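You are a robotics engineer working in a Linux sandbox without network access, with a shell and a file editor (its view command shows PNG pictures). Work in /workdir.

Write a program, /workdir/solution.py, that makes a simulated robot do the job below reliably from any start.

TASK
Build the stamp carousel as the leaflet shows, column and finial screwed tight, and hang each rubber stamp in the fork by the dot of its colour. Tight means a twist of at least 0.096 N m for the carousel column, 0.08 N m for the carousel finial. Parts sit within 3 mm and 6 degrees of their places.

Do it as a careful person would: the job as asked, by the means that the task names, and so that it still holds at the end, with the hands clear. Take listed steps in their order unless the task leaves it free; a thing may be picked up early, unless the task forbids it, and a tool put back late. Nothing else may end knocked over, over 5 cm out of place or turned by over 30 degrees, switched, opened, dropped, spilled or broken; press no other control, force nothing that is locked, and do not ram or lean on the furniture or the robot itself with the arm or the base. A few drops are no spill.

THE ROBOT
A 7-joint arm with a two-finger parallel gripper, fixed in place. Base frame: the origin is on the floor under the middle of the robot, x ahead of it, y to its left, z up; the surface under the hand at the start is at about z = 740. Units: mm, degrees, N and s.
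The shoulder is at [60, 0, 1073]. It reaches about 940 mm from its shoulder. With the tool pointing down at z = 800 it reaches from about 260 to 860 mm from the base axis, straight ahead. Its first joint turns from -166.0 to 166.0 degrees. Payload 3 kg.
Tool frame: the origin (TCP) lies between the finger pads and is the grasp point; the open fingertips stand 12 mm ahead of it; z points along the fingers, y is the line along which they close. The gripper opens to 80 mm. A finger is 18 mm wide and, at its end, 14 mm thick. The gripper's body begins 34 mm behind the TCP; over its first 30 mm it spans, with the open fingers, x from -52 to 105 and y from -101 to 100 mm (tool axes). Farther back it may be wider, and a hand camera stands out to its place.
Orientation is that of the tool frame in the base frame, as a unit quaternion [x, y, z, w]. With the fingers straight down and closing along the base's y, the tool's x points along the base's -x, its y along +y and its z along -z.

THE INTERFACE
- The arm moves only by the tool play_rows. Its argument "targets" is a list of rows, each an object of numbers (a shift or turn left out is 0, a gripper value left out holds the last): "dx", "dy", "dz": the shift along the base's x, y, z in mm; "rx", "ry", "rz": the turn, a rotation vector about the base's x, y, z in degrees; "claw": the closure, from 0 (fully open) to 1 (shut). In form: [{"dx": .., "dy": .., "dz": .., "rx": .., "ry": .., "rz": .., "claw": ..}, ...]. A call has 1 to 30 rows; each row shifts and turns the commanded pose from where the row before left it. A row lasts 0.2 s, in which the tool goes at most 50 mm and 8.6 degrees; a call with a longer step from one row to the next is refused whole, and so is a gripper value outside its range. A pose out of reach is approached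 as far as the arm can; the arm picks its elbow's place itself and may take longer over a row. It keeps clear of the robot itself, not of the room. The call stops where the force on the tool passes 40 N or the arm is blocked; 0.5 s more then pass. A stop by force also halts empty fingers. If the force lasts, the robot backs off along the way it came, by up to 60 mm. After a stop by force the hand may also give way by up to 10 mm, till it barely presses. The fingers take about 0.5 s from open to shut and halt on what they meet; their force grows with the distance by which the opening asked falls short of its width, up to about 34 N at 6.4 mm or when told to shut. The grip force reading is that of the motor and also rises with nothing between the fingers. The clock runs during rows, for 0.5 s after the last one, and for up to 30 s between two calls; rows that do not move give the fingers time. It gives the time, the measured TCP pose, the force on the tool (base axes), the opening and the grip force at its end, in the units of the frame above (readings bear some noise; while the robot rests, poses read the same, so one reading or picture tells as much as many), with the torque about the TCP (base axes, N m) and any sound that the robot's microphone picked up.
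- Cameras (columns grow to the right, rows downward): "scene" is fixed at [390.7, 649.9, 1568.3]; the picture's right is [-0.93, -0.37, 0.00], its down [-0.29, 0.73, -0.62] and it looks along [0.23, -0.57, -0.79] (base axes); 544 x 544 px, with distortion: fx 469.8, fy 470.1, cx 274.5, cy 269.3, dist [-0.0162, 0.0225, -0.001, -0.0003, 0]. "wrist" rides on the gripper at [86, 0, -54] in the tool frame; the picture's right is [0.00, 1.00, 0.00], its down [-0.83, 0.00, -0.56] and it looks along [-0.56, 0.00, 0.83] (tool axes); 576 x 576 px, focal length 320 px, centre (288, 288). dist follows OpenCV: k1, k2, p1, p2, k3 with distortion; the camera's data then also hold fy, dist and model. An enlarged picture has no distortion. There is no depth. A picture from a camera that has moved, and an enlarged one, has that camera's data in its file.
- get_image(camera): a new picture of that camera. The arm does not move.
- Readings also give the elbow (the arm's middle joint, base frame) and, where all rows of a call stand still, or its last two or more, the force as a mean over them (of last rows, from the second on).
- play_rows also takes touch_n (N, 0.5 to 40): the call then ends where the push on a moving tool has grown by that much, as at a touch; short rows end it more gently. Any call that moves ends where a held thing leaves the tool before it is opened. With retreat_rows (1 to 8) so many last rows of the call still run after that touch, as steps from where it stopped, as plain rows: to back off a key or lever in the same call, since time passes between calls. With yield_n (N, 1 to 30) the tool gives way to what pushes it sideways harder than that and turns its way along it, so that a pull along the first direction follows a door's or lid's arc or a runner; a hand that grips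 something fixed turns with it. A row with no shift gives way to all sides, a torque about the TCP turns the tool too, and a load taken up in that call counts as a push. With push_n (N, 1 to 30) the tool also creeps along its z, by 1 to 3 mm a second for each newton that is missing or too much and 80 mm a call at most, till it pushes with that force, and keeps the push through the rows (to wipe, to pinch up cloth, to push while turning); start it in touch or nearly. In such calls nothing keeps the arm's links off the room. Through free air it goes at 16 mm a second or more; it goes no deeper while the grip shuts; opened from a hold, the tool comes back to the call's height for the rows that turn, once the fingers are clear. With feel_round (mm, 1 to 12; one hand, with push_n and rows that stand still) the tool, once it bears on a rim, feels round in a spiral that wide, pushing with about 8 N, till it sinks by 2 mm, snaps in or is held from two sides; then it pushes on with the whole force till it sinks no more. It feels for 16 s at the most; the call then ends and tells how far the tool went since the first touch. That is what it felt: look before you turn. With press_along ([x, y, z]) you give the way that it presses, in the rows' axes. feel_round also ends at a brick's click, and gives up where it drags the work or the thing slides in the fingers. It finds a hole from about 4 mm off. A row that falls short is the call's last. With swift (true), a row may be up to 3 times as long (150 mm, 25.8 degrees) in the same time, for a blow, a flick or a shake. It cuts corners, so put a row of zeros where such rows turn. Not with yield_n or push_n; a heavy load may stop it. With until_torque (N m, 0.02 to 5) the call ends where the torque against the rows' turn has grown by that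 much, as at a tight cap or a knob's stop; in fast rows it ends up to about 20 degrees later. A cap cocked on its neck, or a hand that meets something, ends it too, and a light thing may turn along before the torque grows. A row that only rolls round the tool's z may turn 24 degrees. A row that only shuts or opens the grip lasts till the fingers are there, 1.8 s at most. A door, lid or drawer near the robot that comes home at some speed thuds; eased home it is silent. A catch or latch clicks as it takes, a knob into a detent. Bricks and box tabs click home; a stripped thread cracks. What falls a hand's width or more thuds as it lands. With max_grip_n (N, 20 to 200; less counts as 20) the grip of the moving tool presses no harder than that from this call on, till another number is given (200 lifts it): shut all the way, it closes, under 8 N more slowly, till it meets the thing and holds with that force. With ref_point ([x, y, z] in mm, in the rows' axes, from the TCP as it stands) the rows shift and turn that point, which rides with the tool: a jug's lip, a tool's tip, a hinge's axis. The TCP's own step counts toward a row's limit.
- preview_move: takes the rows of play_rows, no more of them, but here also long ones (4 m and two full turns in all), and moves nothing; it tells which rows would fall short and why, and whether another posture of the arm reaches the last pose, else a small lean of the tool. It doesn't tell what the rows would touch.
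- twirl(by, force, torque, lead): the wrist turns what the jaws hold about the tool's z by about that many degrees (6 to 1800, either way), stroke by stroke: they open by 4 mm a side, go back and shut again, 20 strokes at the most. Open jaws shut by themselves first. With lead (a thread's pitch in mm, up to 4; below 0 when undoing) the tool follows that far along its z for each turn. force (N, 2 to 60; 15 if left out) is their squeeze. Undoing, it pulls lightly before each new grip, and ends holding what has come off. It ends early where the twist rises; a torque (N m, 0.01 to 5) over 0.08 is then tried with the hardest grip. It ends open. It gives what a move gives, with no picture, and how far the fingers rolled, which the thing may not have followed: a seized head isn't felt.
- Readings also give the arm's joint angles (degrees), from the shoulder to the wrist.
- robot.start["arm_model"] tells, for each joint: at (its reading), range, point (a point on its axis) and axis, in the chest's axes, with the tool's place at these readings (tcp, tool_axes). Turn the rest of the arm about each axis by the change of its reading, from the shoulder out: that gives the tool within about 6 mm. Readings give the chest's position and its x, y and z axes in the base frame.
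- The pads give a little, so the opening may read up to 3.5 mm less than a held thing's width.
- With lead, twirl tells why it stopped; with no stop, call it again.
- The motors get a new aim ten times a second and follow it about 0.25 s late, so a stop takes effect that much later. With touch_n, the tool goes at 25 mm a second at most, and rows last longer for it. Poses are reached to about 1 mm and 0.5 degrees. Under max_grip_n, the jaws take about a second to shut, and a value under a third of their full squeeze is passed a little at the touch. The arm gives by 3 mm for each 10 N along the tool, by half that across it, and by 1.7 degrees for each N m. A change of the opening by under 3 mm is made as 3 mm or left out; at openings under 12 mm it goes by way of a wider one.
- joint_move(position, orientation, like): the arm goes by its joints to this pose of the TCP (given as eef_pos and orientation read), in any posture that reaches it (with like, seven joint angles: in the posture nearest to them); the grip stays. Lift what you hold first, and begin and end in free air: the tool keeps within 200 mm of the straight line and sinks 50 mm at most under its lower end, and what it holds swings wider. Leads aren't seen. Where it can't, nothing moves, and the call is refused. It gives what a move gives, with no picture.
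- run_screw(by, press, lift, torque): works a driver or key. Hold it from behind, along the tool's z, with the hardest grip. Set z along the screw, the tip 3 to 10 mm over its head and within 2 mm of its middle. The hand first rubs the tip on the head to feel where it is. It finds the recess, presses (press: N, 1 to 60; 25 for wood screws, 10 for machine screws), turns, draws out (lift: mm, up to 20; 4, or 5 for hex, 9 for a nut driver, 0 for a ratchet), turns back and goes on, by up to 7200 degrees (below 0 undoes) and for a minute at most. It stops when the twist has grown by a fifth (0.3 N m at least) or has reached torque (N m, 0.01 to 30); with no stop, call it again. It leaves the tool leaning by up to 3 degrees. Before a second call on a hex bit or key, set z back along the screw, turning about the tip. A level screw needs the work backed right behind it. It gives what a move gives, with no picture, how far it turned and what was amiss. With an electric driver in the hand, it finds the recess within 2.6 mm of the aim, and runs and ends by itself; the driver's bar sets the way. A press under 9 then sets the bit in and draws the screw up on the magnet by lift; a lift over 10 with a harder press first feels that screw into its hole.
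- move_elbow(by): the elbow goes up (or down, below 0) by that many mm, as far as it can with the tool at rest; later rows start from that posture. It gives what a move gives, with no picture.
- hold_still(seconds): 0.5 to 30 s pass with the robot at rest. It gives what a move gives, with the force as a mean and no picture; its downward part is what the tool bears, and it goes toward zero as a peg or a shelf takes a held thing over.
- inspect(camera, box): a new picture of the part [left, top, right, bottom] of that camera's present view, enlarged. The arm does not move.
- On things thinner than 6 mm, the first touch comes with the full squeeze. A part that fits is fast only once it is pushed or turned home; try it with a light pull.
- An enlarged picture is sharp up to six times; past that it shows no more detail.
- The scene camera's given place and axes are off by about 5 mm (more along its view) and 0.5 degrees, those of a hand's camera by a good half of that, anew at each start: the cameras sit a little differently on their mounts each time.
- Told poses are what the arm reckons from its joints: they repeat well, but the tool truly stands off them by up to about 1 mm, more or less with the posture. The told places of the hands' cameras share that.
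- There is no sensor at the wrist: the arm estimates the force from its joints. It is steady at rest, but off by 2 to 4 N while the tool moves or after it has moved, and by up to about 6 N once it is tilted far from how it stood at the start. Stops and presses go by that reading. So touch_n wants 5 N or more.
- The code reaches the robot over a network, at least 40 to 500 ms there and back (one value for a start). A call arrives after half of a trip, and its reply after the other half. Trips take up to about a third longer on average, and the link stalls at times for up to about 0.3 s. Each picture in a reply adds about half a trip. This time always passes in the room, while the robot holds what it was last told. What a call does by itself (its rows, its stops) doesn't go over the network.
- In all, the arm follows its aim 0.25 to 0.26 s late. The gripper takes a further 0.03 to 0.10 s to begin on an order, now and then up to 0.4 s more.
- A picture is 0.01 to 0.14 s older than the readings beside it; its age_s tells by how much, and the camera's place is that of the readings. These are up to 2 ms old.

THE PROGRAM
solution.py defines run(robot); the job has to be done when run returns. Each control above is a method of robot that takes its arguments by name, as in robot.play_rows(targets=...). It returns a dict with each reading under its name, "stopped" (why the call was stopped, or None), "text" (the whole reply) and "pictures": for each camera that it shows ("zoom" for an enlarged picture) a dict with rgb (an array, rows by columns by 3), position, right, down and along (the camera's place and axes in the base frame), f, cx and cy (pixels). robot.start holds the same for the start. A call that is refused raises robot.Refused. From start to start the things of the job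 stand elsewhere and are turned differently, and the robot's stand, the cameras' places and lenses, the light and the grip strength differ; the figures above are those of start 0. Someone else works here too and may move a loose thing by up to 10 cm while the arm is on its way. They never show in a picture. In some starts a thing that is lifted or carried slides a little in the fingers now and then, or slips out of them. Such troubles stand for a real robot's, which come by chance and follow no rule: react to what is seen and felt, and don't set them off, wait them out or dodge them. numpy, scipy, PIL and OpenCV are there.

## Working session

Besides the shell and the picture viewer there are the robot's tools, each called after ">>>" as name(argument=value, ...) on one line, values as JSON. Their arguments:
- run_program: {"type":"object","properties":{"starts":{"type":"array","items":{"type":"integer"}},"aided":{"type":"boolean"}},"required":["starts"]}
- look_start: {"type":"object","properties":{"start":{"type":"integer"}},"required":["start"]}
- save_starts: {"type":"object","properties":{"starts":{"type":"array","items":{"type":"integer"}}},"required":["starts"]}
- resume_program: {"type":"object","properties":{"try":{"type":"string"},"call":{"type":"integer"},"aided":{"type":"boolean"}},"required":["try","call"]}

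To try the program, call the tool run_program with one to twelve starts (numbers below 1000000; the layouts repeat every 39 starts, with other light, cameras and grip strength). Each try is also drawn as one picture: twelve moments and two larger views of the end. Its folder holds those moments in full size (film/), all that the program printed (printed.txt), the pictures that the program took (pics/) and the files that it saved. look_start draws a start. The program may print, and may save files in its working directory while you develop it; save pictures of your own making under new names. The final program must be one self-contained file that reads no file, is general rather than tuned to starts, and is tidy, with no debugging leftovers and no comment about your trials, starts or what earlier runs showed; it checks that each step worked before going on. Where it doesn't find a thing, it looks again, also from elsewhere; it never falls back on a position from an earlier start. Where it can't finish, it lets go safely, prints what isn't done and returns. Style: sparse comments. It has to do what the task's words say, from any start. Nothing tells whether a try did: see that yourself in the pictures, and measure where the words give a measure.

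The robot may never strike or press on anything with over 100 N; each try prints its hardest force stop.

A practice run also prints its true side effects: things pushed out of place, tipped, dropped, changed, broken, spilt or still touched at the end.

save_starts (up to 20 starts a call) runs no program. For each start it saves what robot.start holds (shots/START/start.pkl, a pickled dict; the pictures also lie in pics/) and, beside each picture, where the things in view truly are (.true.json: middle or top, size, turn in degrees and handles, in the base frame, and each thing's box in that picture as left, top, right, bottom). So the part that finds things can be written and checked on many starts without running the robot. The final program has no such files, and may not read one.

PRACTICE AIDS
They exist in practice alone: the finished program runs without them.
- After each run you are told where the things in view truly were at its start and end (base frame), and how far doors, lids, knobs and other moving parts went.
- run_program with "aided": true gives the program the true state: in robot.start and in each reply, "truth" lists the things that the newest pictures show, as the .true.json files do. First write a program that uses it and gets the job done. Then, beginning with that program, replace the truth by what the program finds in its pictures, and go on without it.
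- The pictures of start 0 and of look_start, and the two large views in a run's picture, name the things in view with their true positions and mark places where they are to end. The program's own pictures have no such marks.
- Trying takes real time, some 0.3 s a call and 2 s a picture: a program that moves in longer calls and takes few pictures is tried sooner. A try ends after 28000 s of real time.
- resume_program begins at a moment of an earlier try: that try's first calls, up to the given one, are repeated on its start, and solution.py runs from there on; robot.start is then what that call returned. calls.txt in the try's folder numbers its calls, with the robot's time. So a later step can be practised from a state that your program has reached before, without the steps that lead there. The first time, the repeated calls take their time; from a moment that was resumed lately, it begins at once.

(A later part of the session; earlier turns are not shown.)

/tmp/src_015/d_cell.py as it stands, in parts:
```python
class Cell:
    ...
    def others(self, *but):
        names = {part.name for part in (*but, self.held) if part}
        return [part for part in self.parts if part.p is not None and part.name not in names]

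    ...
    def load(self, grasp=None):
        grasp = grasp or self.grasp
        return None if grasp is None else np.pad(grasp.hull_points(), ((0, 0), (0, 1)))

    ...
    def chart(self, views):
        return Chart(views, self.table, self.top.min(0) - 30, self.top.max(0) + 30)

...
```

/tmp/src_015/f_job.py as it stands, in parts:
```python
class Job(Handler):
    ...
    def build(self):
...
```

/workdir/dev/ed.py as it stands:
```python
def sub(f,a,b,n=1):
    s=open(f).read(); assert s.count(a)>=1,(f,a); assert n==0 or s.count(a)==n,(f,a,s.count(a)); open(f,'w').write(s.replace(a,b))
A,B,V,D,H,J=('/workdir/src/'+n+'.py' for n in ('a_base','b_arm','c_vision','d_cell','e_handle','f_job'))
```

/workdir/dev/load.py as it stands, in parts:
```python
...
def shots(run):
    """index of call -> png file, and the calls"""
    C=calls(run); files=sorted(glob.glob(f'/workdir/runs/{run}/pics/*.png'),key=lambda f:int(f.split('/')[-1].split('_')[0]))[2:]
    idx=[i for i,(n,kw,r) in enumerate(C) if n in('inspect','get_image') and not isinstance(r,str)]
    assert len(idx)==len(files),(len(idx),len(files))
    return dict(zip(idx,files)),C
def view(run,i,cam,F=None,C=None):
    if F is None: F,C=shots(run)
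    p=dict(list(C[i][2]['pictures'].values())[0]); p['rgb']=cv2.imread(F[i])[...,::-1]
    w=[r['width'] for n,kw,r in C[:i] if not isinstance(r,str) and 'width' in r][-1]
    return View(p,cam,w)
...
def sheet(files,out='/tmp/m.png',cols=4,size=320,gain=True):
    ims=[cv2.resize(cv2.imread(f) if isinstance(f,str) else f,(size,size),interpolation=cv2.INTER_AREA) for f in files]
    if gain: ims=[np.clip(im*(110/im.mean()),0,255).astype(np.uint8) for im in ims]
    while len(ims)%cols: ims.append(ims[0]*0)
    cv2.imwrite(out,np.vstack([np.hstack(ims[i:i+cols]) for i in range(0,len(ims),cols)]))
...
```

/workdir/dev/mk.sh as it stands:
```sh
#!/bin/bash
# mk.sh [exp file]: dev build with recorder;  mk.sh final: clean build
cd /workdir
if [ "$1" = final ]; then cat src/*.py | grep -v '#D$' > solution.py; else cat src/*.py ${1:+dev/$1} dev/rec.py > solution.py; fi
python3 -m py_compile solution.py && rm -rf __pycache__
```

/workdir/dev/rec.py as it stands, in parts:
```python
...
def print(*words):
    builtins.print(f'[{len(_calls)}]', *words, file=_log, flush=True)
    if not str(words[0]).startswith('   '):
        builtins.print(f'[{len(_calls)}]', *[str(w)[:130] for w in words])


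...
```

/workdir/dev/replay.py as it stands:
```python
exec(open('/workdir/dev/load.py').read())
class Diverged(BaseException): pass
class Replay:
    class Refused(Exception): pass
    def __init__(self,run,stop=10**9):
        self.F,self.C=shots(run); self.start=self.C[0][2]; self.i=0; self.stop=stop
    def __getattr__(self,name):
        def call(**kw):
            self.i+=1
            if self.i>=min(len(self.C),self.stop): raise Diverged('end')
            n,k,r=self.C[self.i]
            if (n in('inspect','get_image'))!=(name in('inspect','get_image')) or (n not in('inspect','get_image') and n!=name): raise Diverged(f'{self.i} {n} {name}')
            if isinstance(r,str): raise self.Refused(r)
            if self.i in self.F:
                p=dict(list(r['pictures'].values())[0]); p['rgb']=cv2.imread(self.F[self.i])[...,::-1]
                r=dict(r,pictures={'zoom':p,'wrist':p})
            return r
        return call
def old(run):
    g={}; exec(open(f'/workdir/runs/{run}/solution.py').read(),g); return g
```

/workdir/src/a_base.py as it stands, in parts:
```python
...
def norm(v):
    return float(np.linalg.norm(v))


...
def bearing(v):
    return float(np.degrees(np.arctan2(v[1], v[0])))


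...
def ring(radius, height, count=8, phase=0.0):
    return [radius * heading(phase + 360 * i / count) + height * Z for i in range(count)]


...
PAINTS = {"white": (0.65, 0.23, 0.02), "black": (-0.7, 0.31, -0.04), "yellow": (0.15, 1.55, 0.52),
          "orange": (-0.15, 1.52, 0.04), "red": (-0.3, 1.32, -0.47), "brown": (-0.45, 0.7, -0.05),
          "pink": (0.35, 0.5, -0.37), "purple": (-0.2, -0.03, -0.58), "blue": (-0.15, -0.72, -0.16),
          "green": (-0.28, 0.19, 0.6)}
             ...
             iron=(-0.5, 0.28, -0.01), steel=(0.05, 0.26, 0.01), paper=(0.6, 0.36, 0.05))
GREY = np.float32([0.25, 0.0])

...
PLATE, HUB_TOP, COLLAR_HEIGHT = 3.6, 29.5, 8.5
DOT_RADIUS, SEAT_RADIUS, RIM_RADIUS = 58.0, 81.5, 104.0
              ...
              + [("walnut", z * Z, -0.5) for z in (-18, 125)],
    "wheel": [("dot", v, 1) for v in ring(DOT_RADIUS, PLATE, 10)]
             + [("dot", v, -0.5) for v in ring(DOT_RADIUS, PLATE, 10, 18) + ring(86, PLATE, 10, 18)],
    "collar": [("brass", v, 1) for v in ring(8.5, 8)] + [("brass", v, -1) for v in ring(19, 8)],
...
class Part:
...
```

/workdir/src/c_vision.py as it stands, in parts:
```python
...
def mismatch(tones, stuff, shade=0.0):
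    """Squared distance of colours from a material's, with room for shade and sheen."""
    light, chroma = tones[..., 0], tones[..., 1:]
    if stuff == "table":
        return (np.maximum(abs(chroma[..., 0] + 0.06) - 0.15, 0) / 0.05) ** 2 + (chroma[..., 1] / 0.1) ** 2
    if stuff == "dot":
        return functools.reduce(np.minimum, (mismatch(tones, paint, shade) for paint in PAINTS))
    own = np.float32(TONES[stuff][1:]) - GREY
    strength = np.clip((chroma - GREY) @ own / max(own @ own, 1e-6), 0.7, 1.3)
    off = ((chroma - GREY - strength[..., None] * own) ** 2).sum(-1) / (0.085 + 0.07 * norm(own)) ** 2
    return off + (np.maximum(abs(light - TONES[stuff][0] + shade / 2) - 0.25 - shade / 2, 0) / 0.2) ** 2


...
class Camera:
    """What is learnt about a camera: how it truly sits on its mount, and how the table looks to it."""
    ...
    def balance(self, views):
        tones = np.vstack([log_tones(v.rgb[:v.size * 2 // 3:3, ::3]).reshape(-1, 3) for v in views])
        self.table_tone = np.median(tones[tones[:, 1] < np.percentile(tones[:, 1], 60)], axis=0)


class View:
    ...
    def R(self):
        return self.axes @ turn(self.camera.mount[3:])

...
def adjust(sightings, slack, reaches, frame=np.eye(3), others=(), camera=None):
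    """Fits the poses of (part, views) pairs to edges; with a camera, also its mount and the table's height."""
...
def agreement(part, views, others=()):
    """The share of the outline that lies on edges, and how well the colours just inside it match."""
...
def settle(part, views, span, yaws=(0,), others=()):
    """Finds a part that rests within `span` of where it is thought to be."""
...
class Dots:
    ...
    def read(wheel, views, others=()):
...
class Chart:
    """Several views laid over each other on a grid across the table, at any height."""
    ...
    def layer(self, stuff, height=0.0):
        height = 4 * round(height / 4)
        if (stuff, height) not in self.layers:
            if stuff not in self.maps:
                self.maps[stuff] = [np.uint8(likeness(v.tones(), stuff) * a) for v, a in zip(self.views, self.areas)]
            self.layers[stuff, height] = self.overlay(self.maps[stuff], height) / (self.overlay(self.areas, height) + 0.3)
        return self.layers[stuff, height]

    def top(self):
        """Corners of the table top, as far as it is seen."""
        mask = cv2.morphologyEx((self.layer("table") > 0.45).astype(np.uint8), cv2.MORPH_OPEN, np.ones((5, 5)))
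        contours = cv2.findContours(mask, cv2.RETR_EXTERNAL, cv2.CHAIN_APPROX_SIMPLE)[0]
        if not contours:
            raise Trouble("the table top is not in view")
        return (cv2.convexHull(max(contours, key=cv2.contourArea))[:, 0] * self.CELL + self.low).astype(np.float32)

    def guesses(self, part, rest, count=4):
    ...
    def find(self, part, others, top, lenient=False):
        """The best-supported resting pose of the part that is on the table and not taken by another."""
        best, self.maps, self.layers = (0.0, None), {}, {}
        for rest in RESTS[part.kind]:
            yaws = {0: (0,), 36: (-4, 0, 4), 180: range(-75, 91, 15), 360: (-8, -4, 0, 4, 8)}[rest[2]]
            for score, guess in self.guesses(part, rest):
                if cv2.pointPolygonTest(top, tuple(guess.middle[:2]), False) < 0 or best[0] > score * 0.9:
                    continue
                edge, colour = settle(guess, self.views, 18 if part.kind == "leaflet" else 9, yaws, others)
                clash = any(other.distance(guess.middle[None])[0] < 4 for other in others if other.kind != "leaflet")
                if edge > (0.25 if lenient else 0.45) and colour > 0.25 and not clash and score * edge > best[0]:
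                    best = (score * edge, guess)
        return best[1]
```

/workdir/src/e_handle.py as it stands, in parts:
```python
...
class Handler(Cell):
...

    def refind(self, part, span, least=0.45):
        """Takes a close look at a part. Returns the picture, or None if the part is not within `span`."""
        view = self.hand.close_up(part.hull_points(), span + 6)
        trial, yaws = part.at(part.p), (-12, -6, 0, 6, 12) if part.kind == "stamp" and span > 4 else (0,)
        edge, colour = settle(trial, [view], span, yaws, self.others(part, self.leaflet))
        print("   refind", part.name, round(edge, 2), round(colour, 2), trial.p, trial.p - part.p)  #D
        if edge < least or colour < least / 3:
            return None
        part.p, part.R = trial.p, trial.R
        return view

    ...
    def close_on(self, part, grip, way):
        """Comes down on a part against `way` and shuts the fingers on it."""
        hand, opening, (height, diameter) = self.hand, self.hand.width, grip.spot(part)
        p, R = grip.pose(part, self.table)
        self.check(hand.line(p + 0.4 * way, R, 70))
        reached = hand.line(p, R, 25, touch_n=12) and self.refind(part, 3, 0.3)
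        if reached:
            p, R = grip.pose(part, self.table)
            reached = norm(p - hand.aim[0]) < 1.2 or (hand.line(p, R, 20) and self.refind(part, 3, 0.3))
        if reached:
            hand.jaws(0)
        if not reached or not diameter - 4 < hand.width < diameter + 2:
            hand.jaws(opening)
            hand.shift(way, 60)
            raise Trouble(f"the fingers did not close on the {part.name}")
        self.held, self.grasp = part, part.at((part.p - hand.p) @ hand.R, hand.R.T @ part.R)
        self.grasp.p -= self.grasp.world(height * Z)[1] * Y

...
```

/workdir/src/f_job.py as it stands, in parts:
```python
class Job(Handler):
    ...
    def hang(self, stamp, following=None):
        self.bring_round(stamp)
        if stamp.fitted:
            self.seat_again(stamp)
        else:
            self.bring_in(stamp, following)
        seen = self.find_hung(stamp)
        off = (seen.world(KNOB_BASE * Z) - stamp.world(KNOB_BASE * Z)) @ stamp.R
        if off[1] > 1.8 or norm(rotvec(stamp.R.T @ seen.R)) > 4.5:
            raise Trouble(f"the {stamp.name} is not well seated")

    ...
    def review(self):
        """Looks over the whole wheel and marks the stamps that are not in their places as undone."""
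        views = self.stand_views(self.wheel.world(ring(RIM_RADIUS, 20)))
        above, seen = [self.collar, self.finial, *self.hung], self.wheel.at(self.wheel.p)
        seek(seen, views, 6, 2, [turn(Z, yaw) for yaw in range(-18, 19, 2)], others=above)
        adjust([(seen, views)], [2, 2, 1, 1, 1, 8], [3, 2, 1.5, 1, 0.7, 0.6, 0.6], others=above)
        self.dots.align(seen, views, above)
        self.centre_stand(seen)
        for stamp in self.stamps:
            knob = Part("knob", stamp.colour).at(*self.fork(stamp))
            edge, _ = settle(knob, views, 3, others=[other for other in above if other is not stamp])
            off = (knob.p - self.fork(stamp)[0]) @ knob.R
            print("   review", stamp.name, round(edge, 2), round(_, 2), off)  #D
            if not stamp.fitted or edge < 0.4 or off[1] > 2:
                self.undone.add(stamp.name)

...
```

```bash
cd /workdir; sed -n '/^\[17[3-9]\]/,/^\[240\]/p' runs/015_start19/log.txt | cut -c1-170; python3 -c "
exec(open('/workdir/dev/load.py').read())
F,C=shots('015_start19'); ks=[k for k in F if 174<k<=240]; print(ks)
sheet([F[k] for k in ks[:7]+[240]],cols=4,size=300,gain=True)"
```

```text
[173]    grasp wheel 0.14 [-2.92 -0.28 -5.19] [ 0.12  8.85 -0.2 ]
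[173] Trying again: the wheel does not sit in the fingers as it should
[173]    park wheel [  4.21 717.93 740.19] True
[175]    refused joint_move it found no way there; nothing moved
[180]    grasp wheel 0.19 [ 0.81 -0.03  0.94] [ 0.18 -2.08  0.29]
[181]    grasp wheel 0.12 [ 4.84 -0.46  8.58] [  0.03 -20.19  -0.01]
[194]    look column 0.89 [501.73 500.73 768.51] [0.11 0.17 0.33] [-0. -0.  1.]
[196]    astray wheel 0.22279251186296467 0.6323690989634374
[202]    locate wheel None True
[220]    locate wheel None True
[236]    locate wheel [  3.12 717.65 740.19] True
[236]    fetch wheel [  3.12 717.65 740.19] True {'spin': -105, 'lean': 0, 'slant': 0}
[240]    refind wheel 0.33 0.72 [  3.01 717.46 740.19] [-0.1  -0.19 -0.  ]
[180, 181, 190, 192, 194, 196, 198, 200, 202, 204, 206, 208, 210, 212, 214, 216, 218, 220, 222, 224, 226, 228, 230, 232, 234, 236, 240]
```

View /tmp/m.png

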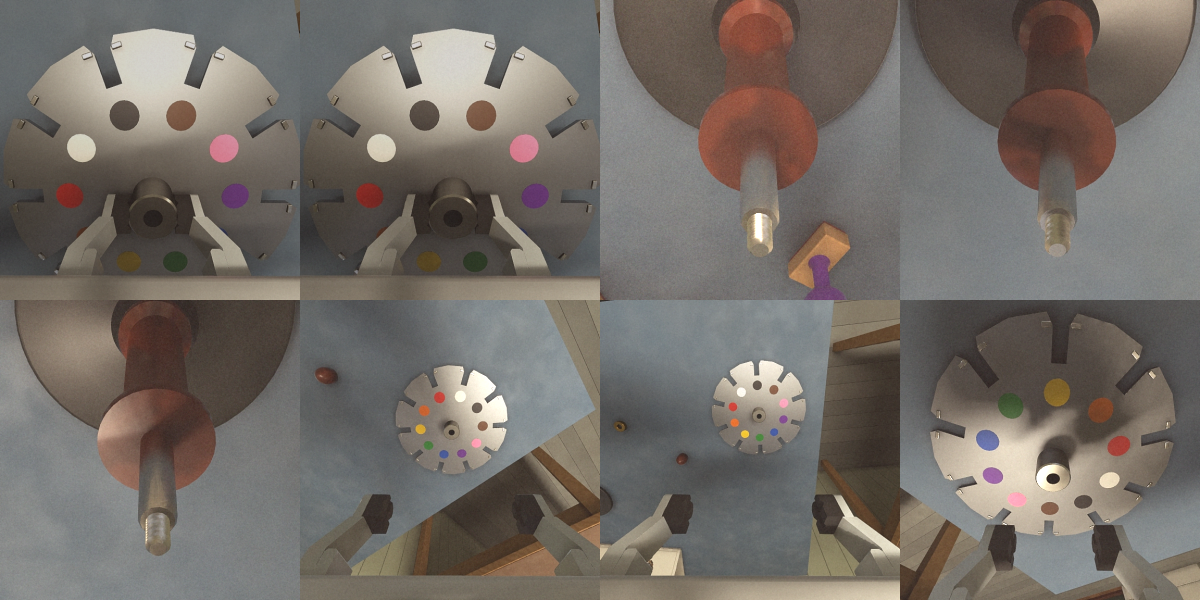

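```bash
cd /tmp/w; cat > /tmp/h.py <<'E'
import sys,time,textwrap
exec(open('/workdir/dev/replay.py').read())
run='015_start19'
g=old(run); g['print']=lambda *a:None
rb=Replay(run,237); job=g['Job'](rb)
orig=g['Cell'].locate; keep=[]
def loc(self,parts,views):
    if rb.i>190:
        ch=self.chart(views); print(rb.i,len(views))
        for s,gs in ch.guesses(self.wheel,g['RESTS']['wheel'][0]):
            p0,y0=gs.p.copy(),bearing(gs.R[:,0]); e=g['settle'](gs,views,9,(-4,0,4),self.others(self.wheel))
            print('  ',round(s,2),p0,round(y0,1),'->',gs.p,round(bearing(gs.R[:,0]),1),np.round(e,2))
        if not keep: keep.append(1); cv2.imwrite('/tmp/m.png',np.uint8(255*ch.layer('dot',4).clip(0,1))[::-1])
    return orig(self,parts,views)
g['Cell'].locate=loc
try: job.build()
except Diverged as e: print(e)
print([t for t in rb.C[196][2]['truth'] if 'wheel' in t['name']])
E
python3 /tmp/h.py; cat /workdir/dev/t_det.py
```

```text
202 3
   0.39 [  1.   724.   740.19] 30.0 -> [  2.92 717.67 740.19] 25.6 [0.4  0.69]
   0.29 [-17.   742.   740.19] 12.0 -> [-12.45 749.71 740.19] 7.6 [0.22 0.67]
   0.28 [  4.   703.   740.19] 18.0 -> [  8.89 710.63 740.19] 17.4 [0.16 0.77]
   0.27 [-20.   703.   740.19] 6.0 -> [-22.42 694.49 740.19] 5.9 [0.13 0.66]
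220 12
   0.42 [505.   502.   740.19] 18.0 -> [502.38 501.38 740.19] 18.3 [0.07 0.58]
   0.35 [ -2.   721.   740.19] 30.0 -> [  3.02 717.64 740.19] 25.5 [0.45 0.7 ]
   0.29 [-17.   742.   740.19] 12.0 -> [-12.33 749.71 740.19] 7.5 [0.24 0.69]
   0.29 [652.   316.   740.19] 18.0 -> [645.95 322.93 740.19] 19.0 [0.12 0.15]
236 20
   0.41 [496.   496.   740.19] 6.0 -> [502.14 501.44 740.19] -1.0 [0.18 0.68]
   0.36 [ -2.   721.   740.19] 30.0 -> [  3.12 717.65 740.19] 25.5 [0.46 0.71]
   0.31 [508.   514.   740.19] 0.0 -> [502.15 501.2  740.19] -0.2 [0.27 0.67]
   0.29 [ -8.   694.   740.19] 6.0 -> [ -3.6  684.13 740.19] 5.7 [0.16 0.69]
end
[{'name': 'carousel wheel', 'centre': [3.0, 718.0, 755.0], 'size': [208.0, 206.0, 30.0], 'yaw': 25.0, 'tilt': 0, 'foot_top_z': [740.0, 770.0]}]
import pickle,time,sys
for f in ('a_base','c_vision'): exec(open(f'../src/{f}.py').read())
np.set_printoptions(precision=2,suppress=True,linewidth=200)
for s in map(int,sys.argv[1:]):
    log,T,st=pickle.load(open(f'../runs/007_start{s}/log.pkl','rb')); t0=time.time()
    cam=Camera(); views=[View(p,cam,80) for t,p in log if t=='survey']; cam.balance(views)
    ch=Chart(views,740,(-200,-750),(1050,1050)); top=ch.top(); found=[]; o=''
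    for part in [Part(k) for k in ('leaflet','wheel','foot','column')]+[Part('stamp',c) for c in PAINTS]+[Part('finial'),Part('collar')]:
        g=ch.find(part,found,top)
        t=[t for n,t in T.items() if part.kind in n and (part.colour or '') in n]
        if g is None: o+=f' {part.name} MISSING;'; continue
        found.append(g); e=norm((g.middle-t[0]['centre'])[:2]) if t else -1
        o+=f" {part.name[:6]} {e:.0f} {np.array(agreement(g,views,found[:-1]))}"+(f" {wrap(2*(bearing(g.R[:,0])-t[0]['yaw']))/2:.0f}" if part.kind=='stamp' else '')+';'
    dz=adjust([(g,views) for g in found if g.upright and g.kind!='leaflet'],[5,5,0,0,0,10],[3,2,2,1,1,1],others=found,camera=cam)
    print(s,o,cam.mount,round(dz,2),round(time.time()-t0,1))
```

```bash
cd /workdir; python3 - <<'E'
exec(open('/workdir/dev/ed.py').read())
sub(A,'GREY = np.float32','''BLENDS = {"dot": tuple(PAINTS), "vivid": ("yellow", "orange", "red", "pink", "purple", "blue", "green")}
GREY = np.float32''')
sub(A,'''[("dot", v, 1) for v in ring(DOT_RADIUS, PLATE, 10)]
             + [("dot", v, -0.5)''','''[("vivid", v, 1) for v in ring(DOT_RADIUS, PLATE, 10)]
             + [("vivid", v, -0.5)''')
sub(V,'''    if stuff == "dot":
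        return functools.reduce(np.minimum, (mismatch(tones, paint, shade) for paint in PAINTS))''','''    if stuff in BLENDS:
        return functools.reduce(np.minimum, (mismatch(tones, paint, shade) for paint in BLENDS[stuff]))''')
sub(V,'36: (-4, 0, 4),','36: range(-18, 18, 3),')
sub(H,'def refind(self, part, span, least=0.45):','def refind(self, part, span):')
sub(H,'if edge < least or colour < least / 3:','if edge < 0.5 or (colour < 0.1 and span > 4):')
sub(H,'self.refind(part, 3, 0.3)','self.refind(part, 3)',2)
sub(J,'if off[1] > 1.8 or','if off[1] > 2 or')
sub(J,'edge < 0.4 or off[1] > 2:','edge < 0.4 or off[1] > 3:')
sub(J,'''            edge, _ = settle(knob, views, 3, others=[other for other in above if other is not stamp])''','''            edge, colour = settle(knob, views, 3, others=[other for other in above if other is not stamp])''')
sub(J,'round(_, 2)','round(colour, 2)')
sub(J,'edge < 0.4 or off[1] > 3:','edge < 0.4 or colour < 0.1 or off[1] > 3:')
E
cat > dev/t_loc.py <<'E'
# detection on the survey pictures of recorded runs: t_loc.py run[:from:to] ...
import sys,time
exec(open('/workdir/dev/load.py').read())
for arg in sys.argv[1:]:
    run,*ab=arg.split(':'); a,b=map(int,ab) if ab else (1,int(re.findall(r'\[(\d+)\]    locate',open(f'/workdir/runs/{run}/log.txt').read())[0]))
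    F,C=shots(run); cam=Camera(); t0=time.process_time()
    ks=[k for k in F if a<=k<=b and C[k][0]=='get_image']; views=[view(run,k,cam,F,C) for k in ks]
    cam.balance([view(run,k,cam,F,C) for k in list(F)[:7]])
    T={t['name']:t for k in ks for t in C[k][2].get('truth',[])}
    ch=Chart(views,740,(-300,-850),(1100,1100)); top=ch.top(); found=[]; o=''
    w=ch.find(Part('wheel'),[],top,True)
    if w: adjust([(w,views)],[9,9,0,0,0,9],[8,6,4,3,2,2,1,1],camera=cam)
    ch=Chart(views,740,top.min(0)-30,top.max(0)+30)
    for part in [Part(k) for k in ('leaflet','wheel','foot','column')]+[Part('stamp',c) for c in PAINTS]+[Part('finial'),Part('collar')]:
        g=ch.find(part,found,top)
        t=[t for n,t in T.items() if part.kind in n and (part.colour or '') in n]
        if g is None: o+=f' {part.name} MISSING{"!" if t else ""};'; continue
        found.append(g); e=norm((g.middle-t[0]['centre'])[:2]) if t else -1
        ag=agreement(g,views,found[:-1])
        if e>4 or ag[0]<0.6 or ag[1]<0.4 or part.kind=='wheel': o+=f" {part.name[:6]} {e:.0f} {np.array(ag)}"+(f" {(bearing(g.R[:,0])-t[0]['yaw'])%36:.0f}" if part.kind=='wheel' and t else '')+';'
    print(arg,o,round(time.process_time()-t0,1))
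E
python3 dev/t_loc.py 015_start19:196:202 015_start19:204:220 015_start19 015_start17 013_start0 013_start37 > /tmp/o1 & python3 dev/t_loc.py 015_start20 015_start26 014_start28 013_start4 015_start20:408:425; wait; cat /tmp/o1
```

```text
015_start20  leafle 95 [0.93 0.89]; wheel 1 [0.97 0.89] 18; 20.3
015_start26  leafle 94 [0.9  0.79]; wheel 0 [0.97 0.81] 18; 14.2
014_start28  leafle 93 [0.76 0.81]; wheel 2 [0.97 0.98] 18; 16.5
015_start19:196:202  leaflet MISSING; wheel 1 [0.97 0.88] 18; foot MISSING; column MISSING!; white stamp MISSING!; black stamp MISSING!; yellow stamp MISSING!; orange stamp MISSING!; red stamp MISSING!; brown stamp MISSING!; pink stamp MISSING!; purple stamp MISSING!; blue stamp MISSING!; green stamp MISSING!; 13.7
015_start19:204:220  leafle 94 [0.85 0.93]; wheel 1 [0.98 0.79] 18; column MISSING!; 16.8
015_start19  leafle 96 [0.81 0.89]; wheel 3 [0.95 0.94] 18; 15.6
015_start17  wheel 2 [0.96 0.93] 18; 15.0Traceback (most recent call last):
  File "/workdir/dev/t_loc.py", line 5, in <module>
    run,*ab=arg.split(':'); a,b=map(int,ab) if ab else (1,int(re.findall(r'\[(\d+)\]    locate',open(f'/workdir/runs/{run}/log.txt').read())[0]))
                                                                                                ~~~~^^^^^^^^^^^^^^^^^^^^^^^^^^^^^^^^
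FileNotFoundError: [Errno 2] No such file or directory: '/workdir/runs/013_start4/log.txt'
Traceback (most recent call last):
  File "/workdir/dev/t_loc.py", line 5, in <module>
    run,*ab=arg.split(':'); a,b=map(int,ab) if ab else (1,int(re.findall(r'\[(\d+)\]    locate',open(f'/workdir/runs/{run}/log.txt').read())[0]))
                                                                                                ~~~~^^^^^^^^^^^^^^^^^^^^^^^^^^^^^^^^
FileNotFoundError: [Errno 2] No such file or directory: '/workdir/runs/013_start0/log.txt'
```

```bash
cd /workdir; dev/mk.sh
```

```text
(no output)
```

>>> run_program(starts=[28,4,37,27,2,3,5,38], aided=true)

```text
start 28: the program ran to its end; ended at 1363 s after 736 calls; force stops 0; side effects: none; picture: runs/016_start28/film.png
truly, at the start (base frame, mm): carousel wheel middle [408.0, 702.0, 755.0], turned -6.0 degrees; brass collar middle [232.0, 466.0, 744.0], turned -146.0 degrees; red rubber stamp middle [688.0, 98.0, 776.0], turned 25.0 degrees; orange rubber stamp middle [797.0, 191.0, 776.0], turned -29.0 degrees; yellow rubber stamp middle [618.0, 139.0, 776.0], turned 16.0 degrees; green rubber stamp middle [599.0, 216.0, 776.0], turned -156.0 degrees; blue rubber stamp middle [764.0, 247.0, 776.0], turned 43.0 degrees; purple rubber stamp middle [915.0, 245.0, 776.0], turned 37.0 degrees; pink rubber stamp middle [819.0, 116.0, 776.0], turned -10.0 degrees; brown rubber stamp middle [779.0, -5.0, 776.0], turned -21.0 degrees; black rubber stamp middle [934.0, 184.0, 776.0], turned 168.0 degrees; white rubber stamp middle [590.0, 43.0, 776.0], turned 149.0 degrees; carousel column middle [429.0, 386.0, 757.0], turned -43.0 degrees; carousel finial middle [318.0, 254.0,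 755.0], turned 81.0 degrees; carousel foot middle [643.0, 361.0, 761.0], turned -45.0 degrees
truly, at the end (base frame, mm): carousel wheel middle [643.0, 362.0, 883.0], turned -92.0 degrees; brass collar middle [643.0, 362.0, 903.0], turned 113.0 degrees; red rubber stamp middle [562.0, 365.0, 861.0], turned -91.0 degrees; orange rubber stamp middle [589.0, 283.0, 756.0], turned 138.0 degrees; yellow rubber stamp middle [616.0, 286.0, 861.0], turned -19.0 degrees; green rubber stamp middle [666.0, 284.0, 861.0], turned 17.0 degrees; blue rubber stamp middle [708.0, 311.0, 861.0], turned 53.0 degrees; purple rubber stamp middle [726.0, 359.0, 861.0], turned 91.0 degrees; pink rubber stamp middle [712.0, 408.0, 861.0], turned 125.0 degrees; brown rubber stamp middle [672.0, 440.0, 861.0], turned 160.0 degrees; black rubber stamp middle [621.0, 441.0, 861.0], turned -163.0 degrees; white rubber stamp middle [579.0, 412.0, 861.0], turned -129.0 degrees; carousel column middle [643.0, 361.0, 843.0], turned -36.0 degrees; carousel finial middle [643.0, 361.0, 923.0], turned 74.0 degrees; carousel foot middle [643.0, 361.0, 761.0], turned -45.0 degrees
[364] SOUND heard thud
[364] Trying again: the orange stamp slipped out of the fingers
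[381] Trying again: the orange stamp cannot be got at
[383] Trying again: the orange stamp cannot be got at
[385] Trying again: the orange stamp cannot be got at
[387] Trying again: the orange stamp cannot be got at
[615] Trying again: the brown stamp slipped out of the fingers
[710] Trying again: the orange stamp cannot be got at
[712] Trying again: the orange stamp cannot be got at
[714] Trying again: the orange stamp cannot be got at
[716] Trying again: the orange stamp cannot be got at
[718] Trying again: the orange stamp cannot be got at
[726] Trying again: the orange stamp cannot be got at
[728] Trying again: the orange stamp cannot be got at
[730] Trying again: the orange stamp cannot be got at
[732] Trying again: the orange stamp cannot be got at
[734] Trying again: the orange stamp cannot be got at
[735] Not done: orange stamp
[736] V col 843/0 whe 883/1 col 903/1 fin 923/0
[736] V r 79.7..94.9 z 756..861 yaw -0..173 tilt 98 forks 6.5 5.5 9.5 9.1 7.5 4.5 3.5 2.5 1.5 0.5
[736] cpu 63 calls 736

start 4: the program ran to its end; ended at 1520 s after 677 calls; force stops 0; side effects: none; picture: runs/016_start4/film.png
truly, at the start (base frame, mm): carousel wheel middle [398.0, 680.0, 755.0], turned 48.0 degrees; brass collar middle [571.0, 604.0, 744.0], turned -89.0 degrees; red rubber stamp middle [574.0, 143.0, 776.0], turned -56.0 degrees; orange rubber stamp middle [765.0, 311.0, 776.0], turned -63.0 degrees; yellow rubber stamp middle [639.0, 276.0, 776.0], turned 41.0 degrees; green rubber stamp middle [717.0, 252.0, 776.0], turned -23.0 degrees; blue rubber stamp middle [697.0, 458.0, 776.0], turned -169.0 degrees; purple rubber stamp middle [803.0, 230.0, 776.0], turned 55.0 degrees; pink rubber stamp middle [691.0, 182.0, 776.0], turned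 72.0 degrees; brown rubber stamp middle [812.0, 97.0, 776.0], turned 120.0 degrees; black rubber stamp middle [896.0, 257.0, 776.0], turned -2.0 degrees; white rubber stamp middle [710.0, 119.0, 776.0], turned 87.0 degrees; carousel column middle [322.0, 413.0, 757.0], turned 110.0 degrees; carousel finial middle [166.0, 661.0, 755.0], turned -88.0 degrees
truly, at the end (base frame, mm): carousel wheel middle [573.0, 432.0, 883.0], turned -16.0 degrees; brass collar middle [573.0, 432.0, 903.0], turned 171.0 degrees; red rubber stamp middle [549.0, 353.0, 861.0], turned -17.0 degrees; orange rubber stamp middle [601.0, 356.0, 861.0], turned 20.0 degrees; yellow rubber stamp middle [640.0, 386.0, 861.0], turned 54.0 degrees; green rubber stamp middle [655.0, 434.0, 861.0], turned 92.0 degrees; blue rubber stamp middle [639.0, 482.0, 861.0], turned 127.0 degrees; purple rubber stamp middle [597.0, 512.0, 861.0], turned 162.0 degrees; pink rubber stamp middle [546.0, 510.0, 861.0], turned -162.0 degrees; brown rubber stamp middle [504.0, 480.0, 861.0], turned -126.0 degrees; black rubber stamp middle [491.0, 430.0, 861.0], turned -90.0 degrees; white rubber stamp middle [509.0, 382.0, 861.0], turned -52.0 degrees; carousel column middle [572.0, 432.0, 843.0], turned -24.0 degrees; carousel finial middle [572.0, 432.0, 923.0], turned -107.0 degrees
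[127] Trying again: the fingers did not close on the wheel
[676] The carousel is built and all stamps hang.
[677] V col 843/0 whe 883/1 col 903/1 fin 923/0
[677] V r 80.4..83.8 z 861..861 yaw -2..1 tilt 0 forks 6.5 5.5 9.5 8.5 7.5 4.5 3.5 2.5 1.5 0.5
[677] cpu 49 calls 677

start 37: the program ran to its end; ended at 1109 s after 669 calls; force stops 0; side effects: none; picture: runs/016_start37/film.png
truly, at the start (base frame, mm): carousel wheel middle [207.0, 836.0, 755.0], turned -48.0 degrees; brass collar middle [211.0, 545.0, 744.0], turned -122.0 degrees; red rubber stamp middle [560.0, 411.0, 776.0], turned -135.0 degrees; orange rubber stamp middle [585.0, 612.0, 776.0], turned -72.0 degrees; yellow rubber stamp middle [308.0, 498.0, 776.0], turned -142.0 degrees; green rubber stamp middle [500.0, 571.0, 776.0], turned 66.0 degrees; blue rubber stamp middle [404.0, 447.0, 776.0], turned 142.0 degrees; purple rubber stamp middle [558.0, 485.0, 776.0], turned -27.0 degrees; pink rubber stamp middle [394.0, 272.0, 776.0], turned 102.0 degrees; brown rubber stamp middle [635.0, 317.0, 776.0], turned -31.0 degrees; black rubber stamp middle [628.0, 463.0, 776.0], turned -72.0 degrees; white rubber stamp middle [413.0, 337.0, 776.0], turned -67.0 degrees; carousel column middle [105.0, 651.0, 757.0], turned -176.0 degrees; carousel finial middle [32.0, 684.0, 755.0], turned 40.0 degrees; carousel foot middle [360.0, 644.0, 761.0], turned -45.0 degrees
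truly, at the end (base frame, mm): carousel wheel middle [361.0, 644.0, 883.0], turned 54.0 degrees; brass collar middle [211.0, 545.0, 744.0], turned -122.0 degrees; red rubber stamp middle [560.0, 411.0, 776.0], turned -135.0 degrees; orange rubber stamp middle [585.0, 612.0, 776.0], turned -72.0 degrees; yellow rubber stamp middle [308.0, 498.0, 776.0], turned -142.0 degrees; green rubber stamp middle [500.0, 571.0, 776.0], turned 66.0 degrees; blue rubber stamp middle [404.0, 447.0, 776.0], turned 142.0 degrees; purple rubber stamp middle [558.0, 485.0, 776.0], turned -27.0 degrees; pink rubber stamp middle [394.0, 272.0, 776.0], turned 102.0 degrees; brown rubber stamp middle [635.0, 317.0, 776.0], turned -31.0 degrees; black rubber stamp middle [628.0, 463.0, 776.0], turned -72.0 degrees; white rubber stamp middle [413.0, 337.0, 776.0], turned -67.0 degrees; carousel column middle [361.0, 644.0, 843.0], turned -12.0 degrees; carousel finial middle [32.0, 684.0, 755.0], turned 40.0 degrees; carousel foot middle [361.0, 644.0, 761.0], turned -45.0 degrees
[251] Trying again: no good grip on the collar was found
[355] Trying again: no good grip on the collar was found
[459] Trying again: no good grip on the collar was found
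[563] Trying again: no good grip on the collar was found
[667] Trying again: no good grip on the collar was found
[668] Not done: black stamp, blue stamp, brown stamp, collar, finial, green stamp, orange stamp, pink stamp, purple stamp, red stamp, wh
[669] V col 843/331 whe 883/331 col 744/227 fin 755/0
[669] V r 332.8..705.9 z 776..776 yaw -155..162 tilt 0 forks 7.3 7.9 7.6 8.3 7.7 7.6 7.1 7.9 7.6 8.1
[669] cpu 65 calls 669

start 27: the program ran to its end; ended at 1019 s after 375 calls; force stops 0; side effects: none; picture: runs/016_start27/film.png
truly, at the start (base frame, mm): carousel wheel middle [749.0, 555.0, 755.0], turned 95.0 degrees; brass collar middle [548.0, 544.0, 744.0], turned 105.0 degrees; red rubber stamp middle [597.0, -186.0, 776.0], turned -97.0 degrees; orange rubber stamp middle [759.0, -119.0, 776.0], turned -88.0 degrees; yellow rubber stamp middle [530.0, -73.0, 776.0], turned -99.0 degrees; green rubber stamp middle [705.0, 18.0, 776.0], turned -80.0 degrees; blue rubber stamp middle [549.0, 19.0, 776.0], turned 51.0 degrees; purple rubber stamp middle [832.0, 47.0, 776.0], turned 158.0 degrees; pink rubber stamp middle [607.0, -127.0, 776.0], turned -161.0 degrees; brown rubber stamp middle [536.0, -199.0, 776.0], turned -171.0 degrees; black rubber stamp middle [674.0, -137.0, 776.0], turned -58.0 degrees; white rubber stamp middle [468.0, -153.0, 776.0], turned -129.0 degrees; carousel column middle [420.0, 182.0, 757.0], turned -16.0 degrees; carousel finial middle [492.0, 253.0, 755.0], turned -54.0 degrees
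truly, at the end (base frame, mm): carousel wheel middle [660.0, 147.0, 883.0], turned -94.0 degrees; brass collar middle [660.0, 147.0, 903.0], turned -177.0 degrees; red rubber stamp middle [579.0, 153.0, 861.0], turned -93.0 degrees; orange rubber stamp middle [797.0, -103.0, 751.0], turned -73.0 degrees; yellow rubber stamp middle [530.0, -73.0, 776.0], turned -99.0 degrees; green rubber stamp middle [705.0, 18.0, 776.0], turned -80.0 degrees; blue rubber stamp middle [549.0, 19.0, 776.0], turned 51.0 degrees; purple rubber stamp middle [832.0, 47.0, 776.0], turned 158.0 degrees; pink rubber stamp middle [607.0, -127.0, 776.0], turned -161.0 degrees; brown rubber stamp middle [536.0, -199.0, 776.0], turned -171.0 degrees; black rubber stamp middle [639.0, 226.0, 861.0], turned -166.0 degrees; white rubber stamp middle [597.0, 199.0, 861.0], turned -129.0 degrees; carousel column middle [661.0, 147.0, 843.0], turned -2.0 degrees; carousel finial middle [661.0, 147.0, 923.0], turned -20.0 degrees
re is no room to put the orange stamp down
[368] Trying again: there is no room to put the orange stamp down
[368] Trying again: there is no room to put the orange stamp down
[368] Trying again: there is no room to put the orange stamp down
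[368] Trying again: there is no room to put the orange stamp down
[368] Trying again: there is no room to put the orange stamp down
[368] Trying again: there is no room to put the orange stamp down
[368] Trying again: there is no room to put the orange stamp down
[368] Trying again: there is no room to put the orange stamp down
[368] Trying again: there is no room to put the orange stamp down
[368] Trying again: there is no room to put the orange stamp down
[368] Trying again: there is no room to put the orange stamp down
[368] Trying again: there is no room to put the orange stamp down
[368] Trying again: there is no room to put the orange stamp down
[368] Trying again: there is no room to put the orange stamp down
[368] Trying again: there is no room to put the orange stamp down
[368] Trying again: there is no room to put the orange stamp down
[368] Trying again: there is no room to put the orange stamp down
[368] Trying again: there is no room to put the orange stamp down
[368] Trying again: there is no room to put the orange stamp down
[368] Trying again: there is no room to put the orange stamp down
[368] Trying again: there is no room to put the orange stamp down
[368] Trying again: there is no room to put the orange stamp down
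[368] Trying again: there is no room to put the orange stamp down
[368] Trying again: there is no room to put the orange stamp down
[368] Trying again: there is no room to put the orange stamp down
[368] Trying again: there is no room to put the orange stamp down
[368] Trying again: there is no room to put the orange stamp down
[368] Trying again: there is no room to put the orange stamp down
[368] Trying again: there is no room to put the orange stamp down
[368] Trying again: there is no room to put the orange stamp down
[368] Trying again: there is no room to put the orange stamp down
[368] Trying again: there is no room to put the orange stamp down
[368] Trying again: there is no room to put the orange stamp down
[374] Not done: blue stamp, brown stamp, green stamp, orange stamp, pink stamp, purple stamp, yellow stamp
[375] V col 843/0 whe 883/1 col 903/1 fin 923/0
[375] V r 82.0..367.9 z 751..861 yaw -151..98 tilt 86 forks 6.5 5.5 9.3 0.9 7.5 9.6 9.8 1.8 9.0 0.6
[375] cpu 208 calls 375

start 2: the program ran to its end; ended at 1225 s after 639 calls; force stops 0; side effects: none; picture: runs/016_start2/film.png
truly, at the start (base frame, mm): carousel wheel middle [649.0, 473.0, 755.0], turned 16.0 degrees; brass collar middle [371.0, 545.0, 744.0], turned 108.0 degrees; red rubber stamp middle [455.0, -14.0, 776.0], turned 150.0 degrees; orange rubber stamp middle [626.0, -58.0, 776.0], turned -103.0 degrees; yellow rubber stamp middle [376.0, 186.0, 776.0], turned 13.0 degrees; green rubber stamp middle [443.0, 101.0, 776.0], turned -105.0 degrees; blue rubber stamp middle [765.0, 119.0, 776.0], turned -5.0 degrees; purple rubber stamp middle [660.0, 87.0, 776.0], turned -112.0 degrees; pink rubber stamp middle [410.0, 47.0, 776.0], turned 19.0 degrees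; brown rubber stamp middle [580.0, -99.0, 776.0], turned 90.0 degrees; black rubber stamp middle [563.0, -172.0, 776.0], turned 97.0 degrees; white rubber stamp middle [480.0, 46.0, 776.0], turned -17.0 degrees; carousel column middle [479.0, 429.0, 757.0], turned -95.0 degrees; carousel finial middle [318.0, 343.0, 755.0], turned -152.0 degrees
truly, at the end (base frame, mm): carousel wheel middle [610.0, 251.0, 883.0], turned 61.0 degrees; brass collar middle [609.0, 251.0, 903.0], turned -174.0 degrees; red rubber stamp middle [683.0, 210.0, 861.0], turned 62.0 degrees; orange rubber stamp middle [693.0, 261.0, 861.0], turned 98.0 degrees; yellow rubber stamp middle [671.0, 308.0, 861.0], turned 134.0 degrees; green rubber stamp middle [625.0, 332.0, 861.0], turned 169.0 degrees; blue rubber stamp middle [575.0, 325.0, 861.0], turned -155.0 degrees; purple rubber stamp middle [539.0, 290.0, 861.0], turned -119.0 degrees; pink rubber stamp middle [528.0, 240.0, 861.0], turned -83.0 degrees; brown rubber stamp middle [550.0, 195.0, 861.0], turned -47.0 degrees; black rubber stamp middle [595.0, 171.0, 861.0], turned -10.0 degrees; white rubber stamp middle [645.0, 177.0, 861.0], turned 26.0 degrees; carousel finial middle [610.0, 250.0, 923.0], turned 121.0 degrees
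[412] Trying again: the wheel is not where it was
[523] Trying again: the wheel is not where it was
[638] The carousel is built and all stamps hang.
[639] V col 843/0 whe 883/1 col 903/1 fin 923/0
[639] V r 80.4..84.2 z 861..861 yaw -1..1 tilt 0 forks 6.5 5.5 9.5 8.5 7.5 4.5 3.5 2.5 1.5 0.5
[639] cpu 50 calls 639

start 3: the program ran to its end; ended at 887 s after 407 calls; force stops 0; side effects: none; picture: runs/016_start3/film.png
truly, at the start (base frame, mm): carousel wheel middle [727.0, 525.0, 755.0], turned -5.0 degrees; brass collar middle [759.0, 231.0, 744.0], turned 161.0 degrees; red rubber stamp middle [585.0, -101.0, 776.0], turned -108.0 degrees; orange rubber stamp middle [650.0, -80.0, 776.0], turned -70.0 degrees; yellow rubber stamp middle [544.0, 170.0, 776.0], turned -144.0 degrees; green rubber stamp middle [502.0, 66.0, 776.0], turned 58.0 degrees; blue rubber stamp middle [665.0, 85.0, 776.0], turned -114.0 degrees; purple rubber stamp middle [761.0, 80.0, 776.0], turned -119.0 degrees; pink rubber stamp middle [441.0, -50.0, 776.0], turned 6.0 degrees; brown rubber stamp middle [669.0, -213.0, 776.0], turned -29.0 degrees; black rubber stamp middle [727.0, -158.0, 776.0], turned -101.0 degrees; white rubber stamp middle [575.0, 58.0, 776.0], turned 108.0 degrees; carousel column middle [484.0, 300.0, 757.0], turned -178.0 degrees; carousel finial middle [545.0, 490.0, 755.0], turned -18.0 degrees
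truly, at the end (base frame, mm): carousel wheel middle [660.0, 200.0, 883.0], turned 54.0 degrees; brass collar middle [759.0, 231.0, 744.0], turned 161.0 degrees; red rubber stamp middle [585.0, -101.0, 776.0], turned -108.0 degrees; orange rubber stamp middle [650.0, -80.0, 776.0], turned -70.0 degrees; yellow rubber stamp middle [369.0, 256.0, 776.0], turned -120.0 degrees; green rubber stamp middle [502.0, 66.0, 776.0], turned 58.0 degrees; blue rubber stamp middle [700.0, -23.0, 776.0], turned 80.0 degrees; purple rubber stamp middle [529.0, -228.0, 776.0], turned -120.0 degrees; pink rubber stamp middle [441.0, -50.0, 776.0], turned 6.0 degrees; brown rubber stamp middle [669.0, -213.0, 776.0], turned -29.0 degrees; black rubber stamp middle [727.0, -158.0, 776.0], turned -101.0 degrees; white rubber stamp middle [575.0, 58.0, 776.0], turned 108.0 degrees; carousel column middle [660.0, 200.0, 844.0], turned -18.0 degrees; carousel finial middle [545.0, 490.0, 755.0], turned -18.0 degrees
[252] Trying again: the collar is not to be seen
[290] Trying again: the collar is not to be seen
[328] Trying again: the collar is not to be seen
[366] Trying again: the collar is not to be seen
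[404] Trying again: the collar is not to be seen
[406] Not done: black stamp, blue stamp, brown stamp, collar, finial, green stamp, orange stamp, pink stamp, purple stamp, red stamp, wh
[407] V col 844/312 whe 883/312 col 744/336 fin 755/0
[407] V r 292.8..718.2 z 776..776 yaw -119..104 tilt 0 forks 6.1 6.4 5.0 6.3 6.1 6.3 5.7 6.0 6.5 5.8
[407] cpu 60 calls 407

start 5: the program ran to its end; ended at 1072 s after 427 calls; force stops 0; side effects: none; picture: runs/016_start5/film.png
truly, at the start (base frame, mm): carousel wheel middle [707.0, 421.0, 755.0], turned -157.0 degrees; brass collar middle [419.0, 150.0, 744.0], turned -72.0 degrees; red rubber stamp middle [694.0, -29.0, 776.0], turned 18.0 degrees; orange rubber stamp middle [839.0, -86.0, 776.0], turned -144.0 degrees; yellow rubber stamp middle [535.0, 77.0, 776.0], turned 82.0 degrees; green rubber stamp middle [729.0, 73.0, 776.0], turned -109.0 degrees; blue rubber stamp middle [600.0, 96.0, 776.0], turned 66.0 degrees; purple rubber stamp middle [814.0, 25.0, 776.0], turned -78.0 degrees; pink rubber stamp middle [634.0, -154.0, 776.0], turned 178.0 degrees; brown rubber stamp middle [607.0, -91.0, 776.0], turned -19.0 degrees; black rubber stamp middle [717.0, -146.0, 776.0], turned -178.0 degrees; white rubber stamp middle [639.0, 34.0, 776.0], turned 65.0 degrees; carousel column middle [459.0, 396.0, 757.0], turned 173.0 degrees; carousel finial middle [649.0, 616.0, 755.0], turned -50.0 degrees
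truly, at the end (base frame, mm): carousel wheel middle [660.0, 201.0, 883.0], turned -17.0 degrees; brass collar middle [660.0, 201.0, 903.0], turned -99.0 degrees; red rubber stamp middle [694.0, -29.0, 776.0], turned 18.0 degrees; orange rubber stamp middle [839.0, -86.0, 776.0], turned -144.0 degrees; yellow rubber stamp middle [535.0, 77.0, 776.0], turned 82.0 degrees; green rubber stamp middle [729.0, 73.0, 776.0], turned -109.0 degrees; blue rubber stamp middle [457.0, -45.0, 776.0], turned -60.0 degrees; purple rubber stamp middle [814.0, 25.0, 776.0], turned -78.0 degrees; pink rubber stamp middle [634.0, -154.0, 776.0], turned 178.0 degrees; brown rubber stamp middle [607.0, -91.0, 776.0], turned -19.0 degrees; black rubber stamp middle [579.0, 200.0, 861.0], turned -90.0 degrees; white rubber stamp middle [545.0, -12.0, 751.0], turned -16.0 degrees; carousel column middle [660.0, 200.0, 843.0], turned -24.0 degrees; carousel finial middle [660.0, 200.0, 923.0], turned 103.0 degrees
gain: there is no room to put the white stamp down
[420] Trying again: there is no room to put the white stamp down
[420] Trying again: there is no room to put the white stamp down
[420] Trying again: there is no room to put the white stamp down
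[420] Trying again: there is no room to put the white stamp down
[420] Trying again: there is no room to put the white stamp down
[420] Trying again: there is no room to put the white stamp down
[420] Trying again: there is no room to put the white stamp down
[420] Trying again: there is no room to put the white stamp down
[420] Trying again: there is no room to put the white stamp down
[420] Trying again: there is no room to put the white stamp down
[420] Trying again: there is no room to put the white stamp down
[420] Trying again: there is no room to put the white stamp down
[420] Trying again: there is no room to put the white stamp down
[420] Trying again: there is no room to put the white stamp down
[420] Trying again: there is no room to put the white stamp down
[420] Trying again: there is no room to put the white stamp down
[420] Trying again: there is no room to put the white stamp down
[420] Trying again: there is no room to put the white stamp down
[420] Trying again: there is no room to put the white stamp down
[420] Trying again: there is no room to put the white stamp down
[420] Trying again: there is no room to put the white stamp down
[420] Trying again: there is no room to put the white stamp down
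[420] Trying again: there is no room to put the white stamp down
[420] Trying again: there is no room to put the white stamp down
[420] Trying again: there is no room to put the white stamp down
[420] Trying again: there is no room to put the white stamp down
[420] Trying again: there is no room to put the white stamp down
[420] Trying again: there is no room to put the white stamp down
[420] Trying again: there is no room to put the white stamp down
[420] Trying again: there is no room to put the white stamp down
[420] Trying again: there is no room to put the white stamp down
[420] Trying again: there is no room to put the white stamp down
[420] Trying again: there is no room to put the white stamp down
[426] Not done: blue stamp, brown stamp, green stamp, orange stamp, pink stamp, purple stamp, red stamp, white stamp, yellow stamp
[427] V col 843/0 whe 883/1 col 903/1 fin 923/0
[427] V r 81.0..355.0 z 751..861 yaw -178..127 tilt 86 forks 7.2 5.5 6.7 8.9 8.2 7.7 7.9 9.1 6.9 8.8
[427] cpu 262 calls 427

start 38: the program ran to its end; ended at 623 s after 235 calls; force stops 0; side effects: none; picture: runs/016_start38/film.png
truly, at the start (base frame, mm): carousel wheel middle [313.0, 783.0, 755.0], turned -58.0 degrees; brass collar middle [494.0, 716.0, 744.0], turned 147.0 degrees; red rubber stamp middle [705.0, 259.0, 776.0], turned -67.0 degrees; orange rubber stamp middle [689.0, 497.0, 776.0], turned -15.0 degrees; yellow rubber stamp middle [621.0, 470.0, 776.0], turned 106.0 degrees; green rubber stamp middle [577.0, 269.0, 776.0], turned -42.0 degrees; blue rubber stamp middle [679.0, 401.0, 776.0], turned 103.0 degrees; purple rubber stamp middle [625.0, 311.0, 776.0], turned -79.0 degrees; pink rubber stamp middle [527.0, 112.0, 776.0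], turned 4.0 degrees; brown rubber stamp middle [662.0, 175.0, 776.0], turned -26.0 degrees; black rubber stamp middle [766.0, 350.0, 776.0], turned 24.0 degrees; white rubber stamp middle [438.0, 232.0, 776.0], turned -152.0 degrees; carousel column middle [358.0, 412.0, 757.0], turned 55.0 degrees; carousel finial middle [200.0, 538.0, 755.0], turned 147.0 degrees; carousel foot middle [502.0, 502.0, 761.0], turned -45.0 degrees
truly, at the end (base frame, mm): carousel wheel middle [502.0, 502.0, 883.0], turned 30.0 degrees; brass collar middle [494.0, 716.0, 744.0], turned 147.0 degrees; red rubber stamp middle [705.0, 259.0, 776.0], turned -67.0 degrees; orange rubber stamp middle [689.0, 497.0, 776.0], turned -15.0 degrees; yellow rubber stamp middle [280.0, 335.0, 776.0], turned 120.0 degrees; green rubber stamp middle [577.0, 269.0, 776.0], turned -42.0 degrees; blue rubber stamp middle [679.0, 401.0, 776.0], turned 103.0 degrees; purple rubber stamp middle [625.0, 311.0, 776.0], turned -79.0 degrees; pink rubber stamp middle [527.0, 112.0, 776.0], turned 4.0 degrees; brown rubber stamp middle [662.0, 175.0, 776.0], turned -26.0 degrees; black rubber stamp middle [766.0, 350.0, 776.0], turned 24.0 degrees; white rubber stamp middle [438.0, 232.0, 776.0], turned -152.0 degrees; carousel column middle [502.0, 502.0, 843.0], turned -15.0 degrees; carousel finial middle [200.0, 538.0, 755.0], turned 147.0 degrees; carousel foot middle [502.0, 502.0, 761.0], turned -48.0 degrees
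[201] Trying again: the collar cannot be got at
[209] Trying again: the collar cannot be got at
[217] Trying again: the collar cannot be got at
[225] Trying again: the collar cannot be got at
[233] Trying again: the collar cannot be got at
[234] Not done: black stamp, blue stamp, brown stamp, collar, finial, green stamp, orange stamp, pink stamp, purple stamp, red stamp, wh
[235] V col 843/304 whe 883/304 col 744/344 fin 755/0
[235] V r 218.2..596.4 z 776..776 yaw -141..170 tilt 0 forks 7.7 8.7 7.3 9.0 8.4 8.1 7.7 8.4 8.7 8.2
[235] cpu 53 calls 235
```

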